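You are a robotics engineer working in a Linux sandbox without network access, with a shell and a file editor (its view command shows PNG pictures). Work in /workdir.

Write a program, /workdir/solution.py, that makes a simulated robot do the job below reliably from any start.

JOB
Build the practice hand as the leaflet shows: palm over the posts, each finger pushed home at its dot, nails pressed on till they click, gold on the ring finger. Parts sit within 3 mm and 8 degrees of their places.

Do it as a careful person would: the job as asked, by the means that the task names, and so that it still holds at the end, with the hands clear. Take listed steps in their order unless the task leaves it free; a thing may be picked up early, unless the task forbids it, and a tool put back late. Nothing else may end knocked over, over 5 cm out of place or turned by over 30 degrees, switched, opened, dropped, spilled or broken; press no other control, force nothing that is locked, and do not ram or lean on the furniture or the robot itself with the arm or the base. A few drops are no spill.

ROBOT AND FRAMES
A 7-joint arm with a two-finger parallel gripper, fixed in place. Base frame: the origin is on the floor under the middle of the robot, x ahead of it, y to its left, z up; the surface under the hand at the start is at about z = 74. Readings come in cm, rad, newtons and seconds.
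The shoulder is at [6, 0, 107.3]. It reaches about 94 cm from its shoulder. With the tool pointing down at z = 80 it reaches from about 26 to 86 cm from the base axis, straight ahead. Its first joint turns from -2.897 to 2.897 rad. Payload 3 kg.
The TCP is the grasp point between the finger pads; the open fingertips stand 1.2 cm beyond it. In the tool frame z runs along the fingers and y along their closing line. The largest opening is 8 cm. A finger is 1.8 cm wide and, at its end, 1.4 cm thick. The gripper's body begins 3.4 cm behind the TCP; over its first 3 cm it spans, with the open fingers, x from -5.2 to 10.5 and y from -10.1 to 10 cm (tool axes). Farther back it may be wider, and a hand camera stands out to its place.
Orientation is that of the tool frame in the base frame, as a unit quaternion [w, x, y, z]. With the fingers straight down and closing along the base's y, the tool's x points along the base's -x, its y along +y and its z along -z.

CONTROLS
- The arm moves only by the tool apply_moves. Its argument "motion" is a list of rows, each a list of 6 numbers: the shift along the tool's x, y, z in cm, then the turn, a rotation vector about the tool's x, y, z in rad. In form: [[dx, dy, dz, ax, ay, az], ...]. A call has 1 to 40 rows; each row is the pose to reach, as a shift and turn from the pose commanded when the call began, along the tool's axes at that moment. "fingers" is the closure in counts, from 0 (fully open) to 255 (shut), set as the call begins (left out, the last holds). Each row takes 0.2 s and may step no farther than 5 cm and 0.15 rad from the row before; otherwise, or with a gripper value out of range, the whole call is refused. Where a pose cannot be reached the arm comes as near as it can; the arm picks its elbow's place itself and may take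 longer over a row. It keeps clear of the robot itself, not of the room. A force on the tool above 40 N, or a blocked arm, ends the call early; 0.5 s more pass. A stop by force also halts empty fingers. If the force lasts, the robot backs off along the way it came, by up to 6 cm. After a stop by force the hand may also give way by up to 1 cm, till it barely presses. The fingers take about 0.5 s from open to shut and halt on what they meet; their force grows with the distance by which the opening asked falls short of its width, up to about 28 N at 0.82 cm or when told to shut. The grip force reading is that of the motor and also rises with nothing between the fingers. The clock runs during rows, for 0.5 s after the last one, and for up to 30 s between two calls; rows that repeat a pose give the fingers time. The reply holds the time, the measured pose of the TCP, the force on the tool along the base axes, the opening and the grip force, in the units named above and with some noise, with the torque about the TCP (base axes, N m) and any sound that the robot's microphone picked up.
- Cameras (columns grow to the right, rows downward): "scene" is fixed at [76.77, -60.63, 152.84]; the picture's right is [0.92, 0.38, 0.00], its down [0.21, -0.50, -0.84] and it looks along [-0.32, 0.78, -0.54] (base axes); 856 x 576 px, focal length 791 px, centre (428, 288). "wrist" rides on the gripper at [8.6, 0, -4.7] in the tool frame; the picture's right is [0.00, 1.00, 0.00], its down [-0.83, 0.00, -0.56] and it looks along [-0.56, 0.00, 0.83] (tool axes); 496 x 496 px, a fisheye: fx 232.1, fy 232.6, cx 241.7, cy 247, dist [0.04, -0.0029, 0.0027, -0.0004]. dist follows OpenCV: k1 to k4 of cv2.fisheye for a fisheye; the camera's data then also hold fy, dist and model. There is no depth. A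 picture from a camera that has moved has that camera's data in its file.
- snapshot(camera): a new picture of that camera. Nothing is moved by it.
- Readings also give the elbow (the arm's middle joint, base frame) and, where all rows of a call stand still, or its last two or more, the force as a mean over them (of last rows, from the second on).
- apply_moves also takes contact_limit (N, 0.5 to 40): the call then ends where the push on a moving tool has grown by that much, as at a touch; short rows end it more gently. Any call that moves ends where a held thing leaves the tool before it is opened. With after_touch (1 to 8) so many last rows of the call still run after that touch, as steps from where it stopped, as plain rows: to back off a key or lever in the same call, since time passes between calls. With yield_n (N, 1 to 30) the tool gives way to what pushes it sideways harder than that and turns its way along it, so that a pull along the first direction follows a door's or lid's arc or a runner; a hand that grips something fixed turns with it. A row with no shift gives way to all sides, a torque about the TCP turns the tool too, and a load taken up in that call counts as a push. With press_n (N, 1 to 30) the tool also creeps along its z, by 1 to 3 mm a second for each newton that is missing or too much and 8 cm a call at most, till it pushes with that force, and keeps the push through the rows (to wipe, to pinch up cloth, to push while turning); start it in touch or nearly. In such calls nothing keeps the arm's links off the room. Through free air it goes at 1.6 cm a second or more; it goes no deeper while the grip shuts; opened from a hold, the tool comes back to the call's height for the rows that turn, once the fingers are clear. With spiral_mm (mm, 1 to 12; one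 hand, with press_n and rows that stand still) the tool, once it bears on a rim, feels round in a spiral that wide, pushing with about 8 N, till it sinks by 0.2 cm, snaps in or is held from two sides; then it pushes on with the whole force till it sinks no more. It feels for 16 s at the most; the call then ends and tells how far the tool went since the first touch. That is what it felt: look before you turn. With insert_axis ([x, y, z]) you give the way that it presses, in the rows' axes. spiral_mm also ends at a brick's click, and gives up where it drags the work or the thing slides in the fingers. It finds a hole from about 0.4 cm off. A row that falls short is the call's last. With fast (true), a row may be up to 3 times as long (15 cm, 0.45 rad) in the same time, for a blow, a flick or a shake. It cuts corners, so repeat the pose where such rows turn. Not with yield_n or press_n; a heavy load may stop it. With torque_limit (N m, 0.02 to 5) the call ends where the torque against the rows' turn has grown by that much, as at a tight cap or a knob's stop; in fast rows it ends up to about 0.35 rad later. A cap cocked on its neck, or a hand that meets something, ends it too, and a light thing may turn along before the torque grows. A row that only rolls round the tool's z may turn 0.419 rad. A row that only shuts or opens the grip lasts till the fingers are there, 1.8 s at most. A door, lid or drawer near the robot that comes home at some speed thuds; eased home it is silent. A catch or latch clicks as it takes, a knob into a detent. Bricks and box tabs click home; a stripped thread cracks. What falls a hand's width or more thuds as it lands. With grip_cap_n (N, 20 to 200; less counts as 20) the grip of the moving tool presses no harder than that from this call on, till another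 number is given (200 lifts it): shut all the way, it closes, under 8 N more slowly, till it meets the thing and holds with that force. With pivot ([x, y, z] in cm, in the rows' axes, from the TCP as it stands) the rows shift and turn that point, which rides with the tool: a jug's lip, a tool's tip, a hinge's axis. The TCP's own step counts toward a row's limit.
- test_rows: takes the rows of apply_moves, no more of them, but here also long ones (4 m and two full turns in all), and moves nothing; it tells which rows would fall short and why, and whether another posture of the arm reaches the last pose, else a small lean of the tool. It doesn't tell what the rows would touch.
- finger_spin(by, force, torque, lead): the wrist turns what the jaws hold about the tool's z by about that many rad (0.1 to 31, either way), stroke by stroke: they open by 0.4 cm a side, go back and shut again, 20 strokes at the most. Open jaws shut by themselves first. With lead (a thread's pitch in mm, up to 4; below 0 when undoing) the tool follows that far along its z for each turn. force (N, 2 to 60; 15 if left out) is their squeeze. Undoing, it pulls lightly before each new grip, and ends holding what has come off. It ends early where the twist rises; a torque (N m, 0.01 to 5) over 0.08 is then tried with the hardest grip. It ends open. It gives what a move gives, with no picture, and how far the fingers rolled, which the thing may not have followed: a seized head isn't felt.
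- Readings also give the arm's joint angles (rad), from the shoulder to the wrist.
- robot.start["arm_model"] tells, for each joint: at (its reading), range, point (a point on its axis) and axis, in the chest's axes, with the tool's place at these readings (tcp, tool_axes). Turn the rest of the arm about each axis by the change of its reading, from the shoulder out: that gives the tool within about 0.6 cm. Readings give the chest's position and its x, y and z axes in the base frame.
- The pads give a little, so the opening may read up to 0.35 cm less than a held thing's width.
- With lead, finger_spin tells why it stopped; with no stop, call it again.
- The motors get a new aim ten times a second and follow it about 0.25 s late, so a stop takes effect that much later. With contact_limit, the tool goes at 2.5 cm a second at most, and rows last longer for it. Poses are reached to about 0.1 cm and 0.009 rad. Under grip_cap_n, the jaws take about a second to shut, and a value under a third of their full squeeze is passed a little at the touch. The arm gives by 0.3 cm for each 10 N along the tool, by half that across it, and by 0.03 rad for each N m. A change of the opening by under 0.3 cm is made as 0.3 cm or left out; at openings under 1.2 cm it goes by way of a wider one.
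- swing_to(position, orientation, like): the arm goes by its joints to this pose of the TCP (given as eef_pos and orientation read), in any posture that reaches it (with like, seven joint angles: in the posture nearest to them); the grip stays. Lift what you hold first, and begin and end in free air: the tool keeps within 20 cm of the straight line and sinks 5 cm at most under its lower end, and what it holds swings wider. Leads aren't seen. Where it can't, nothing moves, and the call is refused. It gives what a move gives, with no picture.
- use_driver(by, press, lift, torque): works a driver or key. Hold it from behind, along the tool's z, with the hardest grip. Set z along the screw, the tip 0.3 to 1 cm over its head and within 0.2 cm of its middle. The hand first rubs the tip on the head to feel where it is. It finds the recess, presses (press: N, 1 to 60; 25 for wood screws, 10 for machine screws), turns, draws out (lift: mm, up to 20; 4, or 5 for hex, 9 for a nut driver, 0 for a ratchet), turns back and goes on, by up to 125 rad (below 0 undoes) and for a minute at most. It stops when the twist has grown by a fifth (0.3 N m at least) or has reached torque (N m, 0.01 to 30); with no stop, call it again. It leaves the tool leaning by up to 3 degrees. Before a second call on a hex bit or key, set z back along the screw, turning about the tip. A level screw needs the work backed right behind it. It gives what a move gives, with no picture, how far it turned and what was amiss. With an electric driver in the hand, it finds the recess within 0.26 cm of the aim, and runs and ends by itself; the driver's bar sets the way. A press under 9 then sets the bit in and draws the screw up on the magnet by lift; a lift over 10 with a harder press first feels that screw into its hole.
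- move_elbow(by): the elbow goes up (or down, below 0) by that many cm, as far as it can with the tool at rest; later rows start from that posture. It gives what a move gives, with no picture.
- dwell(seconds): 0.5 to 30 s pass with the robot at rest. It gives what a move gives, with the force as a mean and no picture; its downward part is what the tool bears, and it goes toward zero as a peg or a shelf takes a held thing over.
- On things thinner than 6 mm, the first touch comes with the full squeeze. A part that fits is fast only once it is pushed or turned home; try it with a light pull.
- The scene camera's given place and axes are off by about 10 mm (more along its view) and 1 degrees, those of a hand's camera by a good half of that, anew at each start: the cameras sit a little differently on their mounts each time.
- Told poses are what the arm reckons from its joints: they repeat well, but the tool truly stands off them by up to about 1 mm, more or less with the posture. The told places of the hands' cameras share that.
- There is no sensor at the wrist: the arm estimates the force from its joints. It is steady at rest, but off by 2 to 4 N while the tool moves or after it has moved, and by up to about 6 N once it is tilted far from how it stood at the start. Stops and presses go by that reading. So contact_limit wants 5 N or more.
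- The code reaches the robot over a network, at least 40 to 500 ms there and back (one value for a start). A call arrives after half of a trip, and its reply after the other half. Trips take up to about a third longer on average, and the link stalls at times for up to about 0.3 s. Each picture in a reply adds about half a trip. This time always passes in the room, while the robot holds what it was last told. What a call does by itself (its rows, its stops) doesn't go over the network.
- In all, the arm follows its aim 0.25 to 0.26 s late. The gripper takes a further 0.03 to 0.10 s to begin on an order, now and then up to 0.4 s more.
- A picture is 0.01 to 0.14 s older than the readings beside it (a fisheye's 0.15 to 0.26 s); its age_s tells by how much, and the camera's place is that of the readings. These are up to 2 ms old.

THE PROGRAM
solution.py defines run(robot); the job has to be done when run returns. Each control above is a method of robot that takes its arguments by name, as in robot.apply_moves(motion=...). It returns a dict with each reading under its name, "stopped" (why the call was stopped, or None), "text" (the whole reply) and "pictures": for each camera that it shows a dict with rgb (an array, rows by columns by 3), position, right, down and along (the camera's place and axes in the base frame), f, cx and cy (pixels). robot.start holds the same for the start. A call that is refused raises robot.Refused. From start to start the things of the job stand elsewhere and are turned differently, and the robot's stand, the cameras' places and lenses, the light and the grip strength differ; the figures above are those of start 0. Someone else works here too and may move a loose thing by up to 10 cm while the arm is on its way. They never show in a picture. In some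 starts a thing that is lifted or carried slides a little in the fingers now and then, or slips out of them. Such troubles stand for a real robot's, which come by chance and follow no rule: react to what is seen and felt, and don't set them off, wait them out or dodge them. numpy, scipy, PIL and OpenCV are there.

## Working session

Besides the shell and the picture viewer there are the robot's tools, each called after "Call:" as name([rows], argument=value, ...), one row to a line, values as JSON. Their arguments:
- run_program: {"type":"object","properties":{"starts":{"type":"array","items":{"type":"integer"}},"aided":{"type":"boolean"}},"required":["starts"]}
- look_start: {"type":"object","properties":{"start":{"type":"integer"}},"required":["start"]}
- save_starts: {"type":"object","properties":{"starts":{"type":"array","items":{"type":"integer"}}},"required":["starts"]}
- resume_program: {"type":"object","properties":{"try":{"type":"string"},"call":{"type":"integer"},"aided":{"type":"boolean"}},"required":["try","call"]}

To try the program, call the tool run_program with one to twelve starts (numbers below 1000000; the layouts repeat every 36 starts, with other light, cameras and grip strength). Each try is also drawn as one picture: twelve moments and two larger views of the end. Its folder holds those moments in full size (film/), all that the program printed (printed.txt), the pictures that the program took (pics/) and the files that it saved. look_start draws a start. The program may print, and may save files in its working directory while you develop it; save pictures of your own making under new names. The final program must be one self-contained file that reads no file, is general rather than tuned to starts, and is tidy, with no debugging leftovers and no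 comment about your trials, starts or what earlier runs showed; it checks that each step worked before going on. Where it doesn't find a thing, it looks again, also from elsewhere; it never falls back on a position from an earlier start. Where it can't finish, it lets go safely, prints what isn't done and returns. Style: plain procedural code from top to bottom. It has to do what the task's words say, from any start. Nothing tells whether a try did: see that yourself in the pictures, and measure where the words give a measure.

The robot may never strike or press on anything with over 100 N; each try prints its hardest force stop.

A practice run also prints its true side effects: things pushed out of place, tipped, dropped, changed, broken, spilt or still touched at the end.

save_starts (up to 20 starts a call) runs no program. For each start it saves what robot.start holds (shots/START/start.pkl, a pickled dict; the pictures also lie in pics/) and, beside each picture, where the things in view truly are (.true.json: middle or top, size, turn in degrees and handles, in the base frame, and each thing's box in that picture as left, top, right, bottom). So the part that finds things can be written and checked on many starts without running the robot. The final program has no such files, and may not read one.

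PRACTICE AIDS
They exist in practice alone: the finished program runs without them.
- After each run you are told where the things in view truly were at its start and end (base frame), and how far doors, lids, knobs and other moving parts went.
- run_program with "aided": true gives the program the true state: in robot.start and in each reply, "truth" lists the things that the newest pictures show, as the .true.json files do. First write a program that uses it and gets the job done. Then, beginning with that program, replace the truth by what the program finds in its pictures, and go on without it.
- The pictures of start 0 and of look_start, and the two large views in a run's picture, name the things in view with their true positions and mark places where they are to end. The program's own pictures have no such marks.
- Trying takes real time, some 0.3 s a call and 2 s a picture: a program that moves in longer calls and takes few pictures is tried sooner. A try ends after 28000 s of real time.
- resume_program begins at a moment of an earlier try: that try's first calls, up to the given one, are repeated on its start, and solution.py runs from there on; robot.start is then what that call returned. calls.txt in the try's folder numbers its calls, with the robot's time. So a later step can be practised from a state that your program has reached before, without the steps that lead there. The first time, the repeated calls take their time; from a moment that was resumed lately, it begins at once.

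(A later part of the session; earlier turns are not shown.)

Call:
run_program(starts=[204,205,206,207,208,209,210,211,212,213,214,215])

```text
start 204: the program ran to its end; ended at 1282 s after 703 calls; force stops 0; side effects: none; picture: runs/090_start204/film.png
truly, at the start (base frame, cm): practice stand middle [42.1, 41.6, 76.2], turned -44.0 degrees; practice palm middle [59.1, 23.0, 75.9], turned -49.0 degrees; practice ring finger middle [14.8, 66.8, 75.4], turned -54.0 degrees; practice thumb middle [17.3, 63.0, 75.4], turned -61.0 degrees; practice middle finger middle [19.6, 59.5, 75.4], turned -57.0 degrees; practice little finger middle [21.9, 56.0, 75.4], turned -52.0 degrees; practice index finger middle [24.4, 52.2, 75.4], turned -59.0 degrees; practice nail middle [59.8, 10.4, 76.0], turned -49.0 degrees; practice nail middle [62.5, 12.8, 76.0], turned -49.0 degrees; practice nail middle [65.2, 15.1, 76.0], turned -49.0 degrees; practice nail middle [68.0, 17.5, 76.0], turned -49.0 degrees; practice nail middle [70.7, 19.9, 76.0], turned -49.0 degrees; practice hand leaflet middle [57.3, 63.0, 87.3], turned -46.0 degrees; palm board middle [60.9, 20.9, 75.0], turned -49.0 degrees; finger board middle [19.6, 59.5, 74.3], turned -57.0 degrees
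truly, at the end (base frame, cm): practice stand middle [42.1, 41.6, 76.2], turned -44.0 degrees; practice palm middle [44.5, 44.0, 76.7], turned -44.0 degrees; practice ring finger middle [35.5, 39.0, 76.1], turned -51.0 degrees; practice thumb middle [46.7, 37.0, 76.1], turned 14.0 degrees; practice middle finger middle [37.4, 36.2, 76.1], turned -36.0 degrees; practice little finger middle [34.9, 42.3, 76.1], turned -66.0 degrees; practice index finger middle [40.5, 35.1, 76.1], turned -21.0 degrees; practice nail middle [47.2, 34.7, 76.6], turned 15.0 degrees; practice nail middle [39.3, 32.1, 76.6], turned -24.0 degrees; practice nail middle [35.1, 33.1, 76.6], turned -38.0 degrees; practice nail middle [32.8, 36.8, 76.6], turned -52.0 degrees; practice nail middle [32.5, 41.3, 76.6], turned -67.0 degrees; practice hand leaflet middle [57.3, 63.0, 87.3], turned -46.0 degrees; finger board middle [19.6, 59.5, 74.3], turned -57.0 degrees; palm board middle [61.0, 20.9, 75.0], turned -49.0 degrees
Trying again: the arm did not get where it was sent (stopped in row 10: the held thing left the tool; the commanded pose is now the measured one)
The hand is built.

start 205: the program ran to its end; ended at 1231 s after 727 calls; force stops 0; side effects: none; picture: runs/090_start205/film.png
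truly, at the start (base frame, cm): practice stand middle [54.7, 45.2, 76.2], turned -52.0 degrees; practice palm middle [75.8, 29.0, 75.9], turned -38.0 degrees; practice ring finger middle [30.5, 74.4, 75.4], turned -25.0 degrees; practice thumb middle [34.5, 72.2, 75.4], turned -32.0 degrees; practice middle finger middle [38.2, 70.2, 75.4], turned -28.0 degrees; practice little finger middle [41.8, 68.3, 75.4], turned -23.0 degrees; practice index finger middle [45.8, 65.2, 75.4], turned -4.0 degrees; practice nail middle [78.9, 16.8, 76.0], turned -38.0 degrees; practice nail middle [81.1, 19.6, 76.0], turned -38.0 degrees; practice nail middle [83.4, 22.5, 76.0], turned -38.0 degrees; practice nail middle [85.6, 25.3, 76.0], turned -38.0 degrees; practice nail middle [87.8, 28.2, 76.0], turned -38.0 degrees
truly, at the end (base frame, cm): practice stand middle [54.7, 45.3, 76.2], turned -52.0 degrees; practice palm middle [57.5, 47.4, 76.7], turned -52.0 degrees; practice ring finger middle [47.9, 43.6, 76.1], turned -59.0 degrees; practice thumb middle [58.7, 40.3, 76.1], turned 7.0 degrees; practice middle finger middle [49.4, 40.6, 76.1], turned -45.0 degrees; practice little finger middle [47.8, 47.0, 76.1], turned -75.0 degrees; practice index finger middle [52.4, 39.1, 76.1], turned -28.0 degrees; practice nail middle [59.0, 38.0, 76.6], turned 9.0 degrees; practice nail middle [50.9, 36.3, 76.6], turned -29.0 degrees; practice nail middle [46.7, 37.9, 76.6], turned -44.0 degrees; practice nail middle [44.9, 41.8, 76.6], turned -61.0 degrees; practice nail middle [45.2, 46.3, 76.6], turned -77.0 degrees; practice hand leaflet middle [76.8, 64.7, 87.3], turned -39.0 degrees; finger board middle [38.2, 70.2, 74.3], turned -28.0 degrees; palm board middle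 [78.1, 27.4, 75.0], turned -38.0 degrees
Trying again: the jaws did not get the red nail 4
The hand is built.

start 206: the program ran to its end; ended at 1133 s after 635 calls; force stops 0; side effects: none; picture: runs/090_start206/film.png
truly, at the start (base frame, cm): practice stand middle [47.9, 39.4, 76.2], turned -40.0 degrees; practice palm middle [67.6, 26.7, 75.9], turned 149.0 degrees; practice ring finger middle [19.4, 68.6, 75.4], turned -60.0 degrees; practice thumb middle [21.4, 64.5, 75.4], turned -67.0 degrees; practice middle finger middle [23.3, 60.8, 75.4], turned -63.0 degrees; practice little finger middle [25.2, 57.1, 75.4], turned -58.0 degrees; practice index finger middle [30.1, 50.9, 75.3], turned -80.0 degrees; practice nail middle [68.9, 13.3, 76.0], turned -47.0 degrees; practice nail middle [71.5, 15.7, 76.0], turned -47.0 degrees; practice nail middle [74.2, 18.2, 76.0], turned -47.0 degrees; practice nail middle [76.8, 20.6, 76.0], turned -47.0 degrees; practice nail middle [79.5, 23.1, 76.0], turned -47.0 degrees; finger board middle [23.3, 60.8, 74.3], turned -63.0 degrees
truly, at the end (base frame, cm): practice stand middle [47.9, 39.5, 76.2], turned -40.0 degrees; practice palm middle [50.1, 42.0, 76.7], turned -40.0 degrees; practice ring finger middle [41.5, 36.5, 76.1], turned -48.0 degrees; practice thumb middle [52.7, 35.3, 76.1], turned 19.0 degrees; practice middle finger middle [43.5, 33.8, 76.1], turned -32.0 degrees; practice little finger middle [40.6, 39.7, 76.1], turned -62.0 degrees; practice index finger middle [46.7, 32.9, 76.1], turned -18.0 degrees; practice nail middle [53.4, 33.0, 76.6], turned 15.0 degrees; practice nail middle [45.7, 29.9, 76.6], turned -20.0 degrees; practice nail middle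 [41.5, 30.6, 76.6], turned -33.0 degrees; practice nail middle [38.9, 34.1, 76.6], turned -47.0 degrees; practice nail middle [38.3, 38.5, 76.6], turned -63.0 degrees; practice hand leaflet middle [68.0, 59.4, 87.3], turned -40.0 degrees; palm board middle [69.7, 23.9, 75.0], turned -47.0 degrees; finger board middle [23.5, 60.5, 74.3], turned -63.0 degrees
Trying again: the arm did not get where it was sent (stopped in row 5: the held thing left the tool; the commanded pose is now the measured one)
The hand is built.

start 207: the program ran to its end; ended at 1115 s after 576 calls; force stops 1, the hardest at 40 N; side effects: none; picture: runs/090_start207/film.png
truly, at the start (base frame, cm): practice stand middle [54.5, 5.0, 76.2], turned -90.0 degrees; practice palm middle [62.9, -25.5, 75.9], turned 87.0 degrees; practice ring finger middle [57.8, 41.4, 75.4], turned -74.0 degrees; practice thumb middle [58.8, 36.9, 75.4], turned -81.0 degrees; practice middle finger middle [59.7, 32.8, 75.4], turned -77.0 degrees; practice little finger middle [60.6, 28.8, 75.4], turned -72.0 degrees; practice index finger middle [61.7, 24.3, 75.4], turned -79.0 degrees; practice nail middle [50.4, -34.4, 76.0], turned -89.0 degrees; practice nail middle [54.0, -34.4, 76.0], turned -89.0 degrees; practice nail middle [57.6, -34.3, 76.0], turned -89.0 degrees; practice nail middle [61.2, -34.2, 76.0], turned -89.0 degrees; practice nail middle [64.8, -34.2, 76.0], turned -89.0 degrees; palm board middle [58.0, -27.1, 75.0], turned -89.0 degrees
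truly, at the end (base frame, cm): practice stand middle [54.6, 5.1, 76.2], turned -90.0 degrees; practice palm middle [58.0, 5.0, 76.7], turned -90.0 degrees; practice ring finger middle [48.1, 7.9, 76.1], turned -96.0 degrees; practice thumb middle [54.6, -1.4, 76.1], turned -29.0 degrees; practice middle finger middle [47.4, 4.7, 76.1], turned -82.0 degrees; practice little finger middle [50.1, 10.8, 76.1], turned -114.0 degrees; practice index finger middle [48.9, 1.7, 76.1], turned -66.0 degrees; practice nail middle [53.4, -3.5, 76.6], turned -32.0 degrees; practice nail middle [45.9, 0.4, 76.6], turned -68.0 degrees; practice nail middle [43.7, 4.1, 76.6], turned -82.0 degrees; practice nail middle [44.7, 8.3, 76.6], turned -98.0 degrees; practice nail middle [47.6, 11.9, 76.6], turned -113.0 degrees; practice hand leaflet middle [82.9, 13.3, 87.3], turned -93.0 degrees; finger board middle [59.7, 32.8, 74.3], turned -77.0 degrees; palm board middle [58.0, -27.0, 75.0], turned -89.0 degrees
The hand is built.

start 208: the program ran to its end; ended at 1050 s after 569 calls; force stops 0; side effects: none; picture: runs/090_start208/film.png
truly, at the start (base frame, cm): practice stand middle [44.3, 43.3, 76.2], turned -43.0 degrees; practice palm middle [59.0, 24.4, 75.9], turned 125.0 degrees; practice ring finger middle [18.6, 71.4, 75.4], turned -42.0 degrees; practice thumb middle [21.9, 68.1, 75.4], turned -49.0 degrees; practice middle finger middle [24.9, 65.2, 75.4], turned -45.0 degrees; practice little finger middle [27.8, 62.3, 75.4], turned -40.0 degrees; practice index finger middle [31.1, 59.1, 75.4], turned -47.0 degrees; practice nail middle [61.5, 11.2, 76.0], turned -50.0 degrees; practice nail middle [64.2, 13.5, 76.0], turned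 -50.0 degrees; practice nail middle [67.0, 15.8, 76.0], turned -50.0 degrees; practice nail middle [69.8, 18.1, 76.0], turned -50.0 degrees; practice nail middle [72.5, 20.5, 76.0], turned -50.0 degrees; palm board middle [62.8, 21.7, 75.0], turned -50.0 degrees; practice hand leaflet middle [61.9, 64.5, 87.3], turned -43.0 degrees; finger board middle [24.9, 65.2, 74.3], turned -45.0 degrees
truly, at the end (base frame, cm): practice stand middle [44.4, 43.3, 76.2], turned -43.0 degrees; practice palm middle [46.8, 45.8, 76.7], turned -43.0 degrees; practice ring finger middle [37.9, 40.6, 76.1], turned -50.0 degrees; practice thumb middle [49.1, 39.0, 76.1], turned 15.0 degrees; practice middle finger middle [39.9, 37.9, 76.1], turned -35.0 degrees; practice little finger middle [37.3, 43.9, 76.1], turned -65.0 degrees; practice index finger middle [43.0, 36.8, 76.1], turned -20.0 degrees; practice nail middle [49.8, 36.7, 76.6], turned 17.0 degrees; practice nail middle [41.9, 33.8, 76.6], turned -21.0 degrees; practice nail middle [37.7, 34.7, 76.6], turned -35.0 degrees; practice nail middle [35.2, 38.3, 76.6], turned -51.0 degrees; practice nail middle [34.8, 42.8, 76.6], turned -66.0 degrees; practice hand leaflet middle [61.9, 64.5, 87.3], turned -43.0 degrees; finger board middle [24.9, 65.2, 74.3], turned -45.0 degrees; palm board middle [62.8, 21.7, 75.0], turned -50.0 degrees
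The hand is built.

start 209: the program ran to its end; ended at 1291 s after 604 calls; force stops 0; side effects: none; picture: runs/090_start209/film.png
truly, at the start (base frame, cm): practice stand middle [58.0, 48.9, 76.2], turned -38.0 degrees; practice palm middle [76.2, 31.9, 75.9], turned -49.0 degrees; practice ring finger middle [30.1, 75.4, 75.4], turned -54.0 degrees; practice thumb middle [32.6, 71.5, 75.4], turned -61.0 degrees; practice middle finger middle [34.9, 68.0, 75.4], turned -57.0 degrees; practice little finger middle [37.1, 64.5, 75.4], turned -52.0 degrees; practice index finger middle [39.6, 60.7, 75.4], turned -59.0 degrees; practice nail middle [76.9, 19.3, 76.0], turned -49.0 degrees; practice nail middle [79.6, 21.7, 76.0], turned -49.0 degrees; practice nail middle [82.3, 24.0, 76.0], turned -49.0 degrees; practice nail middle [85.0, 26.4, 76.0], turned -49.0 degrees; practice nail middle [87.8, 28.8, 76.0], turned -49.0 degrees
truly, at the end (base frame, cm): practice stand middle [58.0, 48.9, 76.2], turned -38.0 degrees; practice palm middle [60.2, 51.6, 76.7], turned -38.0 degrees; practice ring finger middle [51.8, 45.6, 76.1], turned -46.0 degrees; practice thumb middle [63.2, 45.0, 76.1], turned 21.0 degrees; practice middle finger middle [53.9, 43.1, 76.1], turned -32.0 degrees; practice little finger middle [50.9, 48.9, 76.1], turned -60.0 degrees; practice index finger middle [57.2, 42.3, 76.1], turned -17.0 degrees; practice nail middle [64.0, 42.7, 76.6], turned 19.0 degrees; practice nail middle [56.2, 39.2, 76.6], turned -18.0 degrees; practice nail middle [51.9, 39.8, 76.6], turned -31.0 degrees; practice nail middle [49.3, 43.2, 76.6], turned -44.0 degrees; practice nail middle [48.6, 47.6, 76.6], turned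 -62.0 degrees; practice hand leaflet middle [80.5, 66.6, 87.3], turned -47.0 degrees; finger board middle [34.8, 68.0, 74.3], turned -57.0 degrees; palm board middle [78.0, 29.9, 75.0], turned -49.0 degrees
The hand is built.

start 210: the program ran to its end; ended at 1101 s after 648 calls; force stops 0; side effects: none; picture: runs/090_start210/film.png
truly, at the start (base frame, cm): practice stand middle [59.0, 14.4, 76.2], turned -87.0 degrees; practice palm middle [64.1, -14.3, 75.9], turned -88.0 degrees; practice ring finger middle [58.4, 51.4, 75.4], turned -96.0 degrees; practice thumb middle [57.7, 46.9, 75.4], turned -103.0 degrees; practice middle finger middle [57.0, 42.7, 75.4], turned -99.0 degrees; practice little finger middle [56.4, 38.7, 75.4], turned -94.0 degrees; practice index finger middle [55.7, 34.2, 75.4], turned -101.0 degrees; practice nail middle [56.7, -24.5, 76.0], turned -88.0 degrees; practice nail middle [60.3, -24.4, 76.0], turned -88.0 degrees; practice nail middle [63.9, -24.2, 76.0], turned -88.0 degrees; practice nail middle [67.5, -24.1, 76.0], turned -88.0 degrees; practice nail middle [71.1, -24.0, 76.0], turned -88.0 degrees; palm board middle [64.2, -17.0, 75.0], turned -88.0 degrees
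truly, at the end (base frame, cm): practice stand middle [65.1, 15.1, 76.2], turned -88.0 degrees; practice palm middle [68.6, 15.1, 76.7], turned -88.0 degrees; practice ring finger middle [58.6, 17.7, 76.1], turned -95.0 degrees; practice thumb middle [65.5, 8.7, 76.1], turned -29.0 degrees; practice middle finger middle [58.0, 14.4, 76.1], turned -80.0 degrees; practice little finger middle [60.6, 20.5, 76.1], turned -110.0 degrees; practice index finger middle [59.6, 11.5, 76.1], turned -65.0 degrees; practice nail middle [64.3, 6.6, 76.6], turned -29.0 degrees; practice nail middle [56.7, 10.1, 76.6], turned -67.0 degrees; practice nail middle [54.3, 13.7, 76.6], turned -82.0 degrees; practice nail middle [55.1, 18.0, 76.6], turned -96.0 degrees; practice nail middle [58.1, 21.5, 76.6], turned -112.0 degrees; practice hand leaflet middle [89.8, 12.7, 87.3], turned -90.0 degrees; finger board middle [57.0, 42.7, 74.3], turned -99.0 degrees; palm board middle [64.2, -17.0, 75.0], turned -88.0 degrees
The hand is built.

start 211: the program ran to its end; ended at 1674 s after 964 calls; force stops 0; side effects: none; picture: runs/090_start211/film.png
truly, at the start (base frame, cm): practice stand middle [35.6, 48.0, 76.2], turned -49.0 degrees; practice palm middle [57.6, 33.9, 75.9], turned -42.0 degrees; practice ring finger middle [13.1, 79.2, 75.4], turned -52.0 degrees; practice thumb middle [15.7, 75.4, 75.4], turned -59.0 degrees; practice middle finger middle [18.1, 72.0, 75.4], turned -55.0 degrees; practice little finger middle [20.5, 68.6, 75.4], turned -50.0 degrees; practice index finger middle [23.1, 64.9, 75.4], turned -57.0 degrees; practice nail middle [59.8, 21.5, 76.0], turned -42.0 degrees; practice nail middle [62.2, 24.2, 76.0],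 turned -42.0 degrees; practice nail middle [64.6, 26.8, 76.0], turned -42.0 degrees; practice nail middle [67.0, 29.5, 76.0], turned -42.0 degrees; practice nail middle [69.4, 32.2, 76.0], turned -42.0 degrees; palm board middle [59.6, 32.1, 75.0], turned -42.0 degrees; practice hand leaflet middle [58.1, 67.8, 87.3], turned -50.0 degrees
truly, at the end (base frame, cm): practice stand middle [35.6, 48.3, 76.2], turned -49.0 degrees; practice palm middle [38.2, 50.4, 76.7], turned -50.0 degrees; practice ring finger middle [28.8, 46.3, 76.1], turned -56.0 degrees; practice thumb middle [39.7, 43.4, 76.1], turned 10.0 degrees; practice middle finger middle [30.4, 43.4, 76.1], turned -41.0 degrees; practice little finger middle [28.5, 49.7, 76.1], turned -72.0 degrees; practice index finger middle [33.4, 42.0, 76.1], turned -27.0 degrees; practice nail middle [40.1, 41.1, 76.6], turned 7.0 degrees; practice nail middle [31.9, 39.1, 76.6], turned -26.0 degrees; practice nail middle [27.8, 40.5, 76.6], turned -41.0 degrees; practice nail middle [25.8, 44.4, 76.6], turned -59.0 degrees; practice nail middle [26.0, 48.9, 76.6], turned -76.0 degrees; practice hand leaflet middle [58.1, 67.8, 87.3], turned -50.0 degrees; finger board middle [18.1, 72.0, 74.3], turned -55.0 degrees; palm board middle [59.8, 32.3, 75.0], turned -42.0 degrees
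Trying again: the jaws did not get the gold nail
Trying again: the jaws did not get the gold nail
The hand is built.

start 212: the program ran to its end; ended at 1062 s after 614 calls; force stops 0; side effects: none; picture: runs/090_start212/film.png
truly, at the start (base frame, cm): practice stand middle [43.6, 35.7, 76.2], turned -36.0 degrees; practice palm middle [63.0, 17.3, 75.9], turned -39.0 degrees; practice ring finger middle [17.7, 62.9, 75.4], turned -52.0 degrees; practice thumb middle [20.3, 59.1, 75.4], turned -59.0 degrees; practice middle finger middle [22.7, 55.7, 75.4], turned -55.0 degrees; practice little finger middle [25.1, 52.4, 75.4], turned -50.0 degrees; practice index finger middle [31.3, 50.1, 75.4], turned -14.0 degrees; practice nail middle [65.9, 5.0, 76.0], turned -39.0 degrees; practice nail middle [68.2, 7.9, 76.0], turned -39.0 degrees; practice nail middle [70.4, 10.7, 76.0], turned -39.0 degrees; practice nail middle [72.7, 13.5, 76.0], turned -39.0 degrees; practice nail middle [75.0, 16.3, 76.0], turned -39.0 degrees; finger board middle [22.7, 55.7, 74.3], turned -55.0 degrees; practice hand leaflet middle [64.8, 56.4, 87.3], turned -43.0 degrees
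truly, at the end (base frame, cm): practice stand middle [43.7, 35.7, 76.2], turned -36.0 degrees; practice palm middle [45.7, 38.4, 76.7], turned -37.0 degrees; practice ring finger middle [37.4, 32.3, 76.1], turned -44.0 degrees; practice thumb middle [48.8, 31.8, 76.1], turned 23.0 degrees; practice middle finger middle [39.7, 29.8, 76.1], turned -29.0 degrees; practice little finger middle [36.3, 35.5, 76.1], turned -59.0 degrees; practice index finger middle [42.9, 29.1, 76.1], turned -13.0 degrees; practice nail middle [49.7, 29.6, 76.6], turned 22.0 degrees; practice nail middle [42.2, 26.0, 76.6], turned -14.0 degrees; practice nail middle [37.8, 26.5, 76.6], turned -30.0 degrees; practice nail middle [35.0, 29.8, 76.6], turned -44.0 degrees; practice nail middle [34.0, 34.1, 76.6], turned -59.0 degrees; practice hand leaflet middle [64.8, 56.4, 87.3], turned -43.0 degrees; finger board middle [22.7, 55.7, 74.3], turned -55.0 degrees; palm board middle [65.1, 15.6, 75.0], turned -39.0 degrees
Trying again: the arm did not get where it was sent (stopped in row 9: the held thing left the tool; the commanded pose is now the measured one)
The hand is built.

start 213: the program ran to its end; ended at 1073 s after 634 calls; force stops 0; side effects: none; picture: runs/090_start213/film.png
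truly, at the start (base frame, cm): practice stand middle [70.6, 13.5, 76.2], turned -89.0 degrees; practice palm middle [75.9, -11.8, 75.9], turned -89.0 degrees; practice ring finger middle [73.6, 51.5, 75.4], turned -100.0 degrees; practice thumb middle [72.5, 47.1, 75.4], turned -107.0 degrees; practice middle finger middle [71.6, 43.0, 75.4], turned -103.0 degrees; practice little finger middle [70.7, 39.0, 75.4], turned -98.0 degrees; practice index finger middle [71.4, 32.1, 75.4], turned 0.0 degrees; practice nail middle [68.4, -21.9, 76.0], turned -89.0 degrees; practice nail middle [72.0, -21.8, 76.0], turned -89.0 degrees; practice nail middle [75.6, -21.8, 76.0], turned -89.0 degrees; practice nail middle [79.2, -21.7, 76.0], turned -89.0 degrees; practice nail middle [82.8, -21.6, 76.0], turned -89.0 degrees
truly, at the end (base frame, cm): practice stand middle [70.6, 13.5, 76.2], turned -89.0 degrees; practice palm middle [74.0, 13.5, 76.7], turned -89.0 degrees; practice ring finger middle [64.0, 16.3, 76.1], turned -97.0 degrees; practice thumb middle [70.7, 7.1, 76.1], turned -30.0 degrees; practice middle finger middle [63.6, 13.0, 76.1], turned -82.0 degrees; practice little finger middle [66.0, 19.1, 76.1], turned -112.0 degrees; practice index finger middle [65.0, 10.1, 76.1], turned -66.0 degrees; practice nail middle [69.5, 5.1, 76.6], turned -33.0 degrees; practice nail middle [62.1, 8.8, 76.6], turned -67.0 degrees; practice nail middle [59.8, 12.5, 76.6], turned -83.0 degrees; practice nail middle [60.6, 16.7, 76.6], turned -97.0 degrees; practice nail middle [63.5, 20.1, 76.6], turned -112.0 degrees; practice hand leaflet middle [100.3, 11.6, 87.3], turned -85.0 degrees; finger board middle [71.6, 43.1, 74.3], turned -103.0 degrees; palm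 board middle [75.9, -14.4, 75.0], turned -89.0 degrees
Trying again: the arm did not get where it was sent (stopped in row 16: the held thing left the tool; the commanded pose is now the measured one)
The hand is built.

start 214: the program ran to its end; ended at 1335 s after 639 calls; force stops 0; side effects: none; picture: runs/090_start214/film.png
truly, at the start (base frame, cm): practice stand middle [35.6, 49.2, 76.2], turned -49.0 degrees; practice palm middle [54.3, 35.0, 75.9], turned 118.0 degrees; practice ring finger middle [10.8, 78.1, 75.4], turned -32.0 degrees; practice thumb middle [14.5, 75.4, 75.4], turned -39.0 degrees; practice middle finger middle [17.9, 73.0, 75.4], turned -35.0 degrees; practice little finger middle [21.2, 70.6, 75.4], turned -30.0 degrees; practice index finger middle [27.8, 70.3, 75.4], turned 156.0 degrees; practice nail middle [53.6, 20.1, 76.0], turned -51.0 degrees; practice nail middle [56.4, 22.4, 76.0], turned -51.0 degrees; practice nail middle [59.2, 24.6, 76.0], turned -51.0 degrees; practice nail middle [62.0, 26.8, 76.0], turned -51.0 degrees; practice nail middle [64.8, 29.1, 76.0], turned -51.0 degrees; finger board middle [17.9, 73.0, 74.3], turned -35.0 degrees
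truly, at the end (base frame, cm): practice stand middle [35.6, 49.3, 76.2], turned -49.0 degrees; practice palm middle [38.2, 51.4, 76.7], turned -49.0 degrees; practice ring finger middle [28.8, 47.1, 76.1], turned -56.0 degrees; practice thumb middle [39.9, 44.5, 76.1], turned 12.0 degrees; practice middle finger middle [30.5, 44.2, 76.1], turned -41.0 degrees; practice little finger middle [28.5, 50.5, 76.1], turned -70.0 degrees; practice index finger middle [33.6, 42.9, 76.1], turned -25.0 degrees; practice nail middle [40.4, 42.1, 76.6], turned 10.0 degrees; practice nail middle [32.2, 40.0, 76.6], turned -28.0 degrees; practice nail middle [28.0, 41.3, 76.6], turned -41.0 degrees; practice nail middle [26.0, 45.2, 76.6], turned -55.0 degrees; practice nail middle [26.0, 49.6, 76.6], turned -75.0 degrees; practice hand leaflet middle [56.6, 70.3, 87.3], turned -50.0 degrees; finger board middle [17.9, 73.0, 74.3], turned -35.0 degrees; palm board middle [55.2, 30.6, 75.0], turned -51.0 degrees
Trying again: the index finger is not where it was
The hand is built.

start 215: the program ran to its end; ended at 1412 s after 674 calls; force stops 0; side effects: none; picture: runs/090_start215/film.png
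truly, at the start (base frame, cm): practice stand middle [42.5, 56.0, 76.2], turned -45.0 degrees; practice palm middle [59.4, 35.4, 75.9], turned -19.0 degrees; practice ring finger middle [15.1, 81.2, 75.4], turned -59.0 degrees; practice thumb middle [17.3, 77.1, 75.4], turned -66.0 degrees; practice middle finger middle [19.3, 73.5, 75.4], turned -62.0 degrees; practice little finger middle [21.2, 69.8, 75.4], turned -57.0 degrees; practice index finger middle [23.4, 65.8, 75.4], turned -64.0 degrees; practice nail middle [66.2, 24.9, 76.0], turned -19.0 degrees; practice nail middle [67.3, 28.2, 76.0], turned -19.0 degrees; practice nail middle [68.5, 31.6, 76.0], turned -19.0 degrees; practice nail middle [69.7, 35.0, 76.0], turned -19.0 degrees; practice nail middle [70.9, 38.4, 76.0], turned -19.0 degrees; finger board middle [19.2, 73.5, 74.3], turned -62.0 degrees
truly, at the end (base frame, cm): practice stand middle [36.8, 53.6, 76.2], turned -45.0 degrees; practice palm middle [39.2, 56.0, 76.7], turned -44.0 degrees; practice ring finger middle [30.1, 51.0, 76.1], turned -51.0 degrees; practice thumb middle [41.4, 49.1, 76.1], turned 14.0 degrees; practice middle finger middle [32.0, 48.2, 76.1], turned -37.0 degrees; practice little finger middle [29.5, 54.4, 76.1], turned -67.0 degrees; practice index finger middle [35.1, 47.2, 76.1], turned -22.0 degrees; practice nail middle [41.9, 46.8, 76.6], turned 14.0 degrees; practice nail middle [33.9, 44.2, 76.6], turned -22.0 degrees; practice nail middle [29.7, 45.2, 76.6], turned -38.0 degrees; practice nail middle [27.4, 48.8, 76.6], turned -52.0 degrees; practice nail middle [27.1, 53.3, 76.6], turned -67.0 degrees; finger board middle [19.2, 73.5, 74.3], turned -62.0 degrees; practice hand leaflet middle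 [61.0, 73.8, 87.3], turned -46.0 degrees; palm board middle [61.9, 34.3, 75.0], turned -19.0 degrees
Trying again: the arm did not get where it was sent (stopped in row 4: the held thing left the tool; the commanded pose is now the measured one)
Trying again: the arm did not get where it was sent (stopped in row 18: the held thing left the tool; the commanded pose is now the measured one)
The hand is built.
```

```bash
cd /workdir && cmp solution.py solution_090.py && echo same && wc -l solution.py && cat grade.py && ls runs | tail -15
```

```text
same
1828 solution.py
import sys, numpy as np
from solution_077 import *
def F(x,y,a): return frame(x,y,0,np.radians(a+90))
for line in sys.stdin:
    v=line.split()
    if not v: continue
    n=v[0]; p=np.array(v[1:],float).reshape(12,3)
    nom=F(*p[0])@frame(*POSTS_ON_STAND)
    places=[nom@frame(-4.75,-1.2)]+[nom@seat_of(f)@frame(-FINGERS[f]['length']/2) for f in ('ring','thumb','middle','little','index')]+[nom@seat_of(f)@bed_of(f)@frame(-.6) for f in NAILS.values()]
    o=np.array([offset(F(*q),pl) for q,pl in zip(p[1:],places)])
    d=np.hypot(o[:,0],o[:,1])
    print(n,'max cm %.2f (#%d)'%(d.max(),d.argmax()),'max deg %.1f'%np.degrees(np.abs(o[:,3]).max()),d.round(2))
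089_start201
089_start202
089_start203
090_start204
090_start205
090_start206
090_start207
090_start208
090_start209
090_start210
090_start211
090_start212
090_start213
090_start214
090_start215
```

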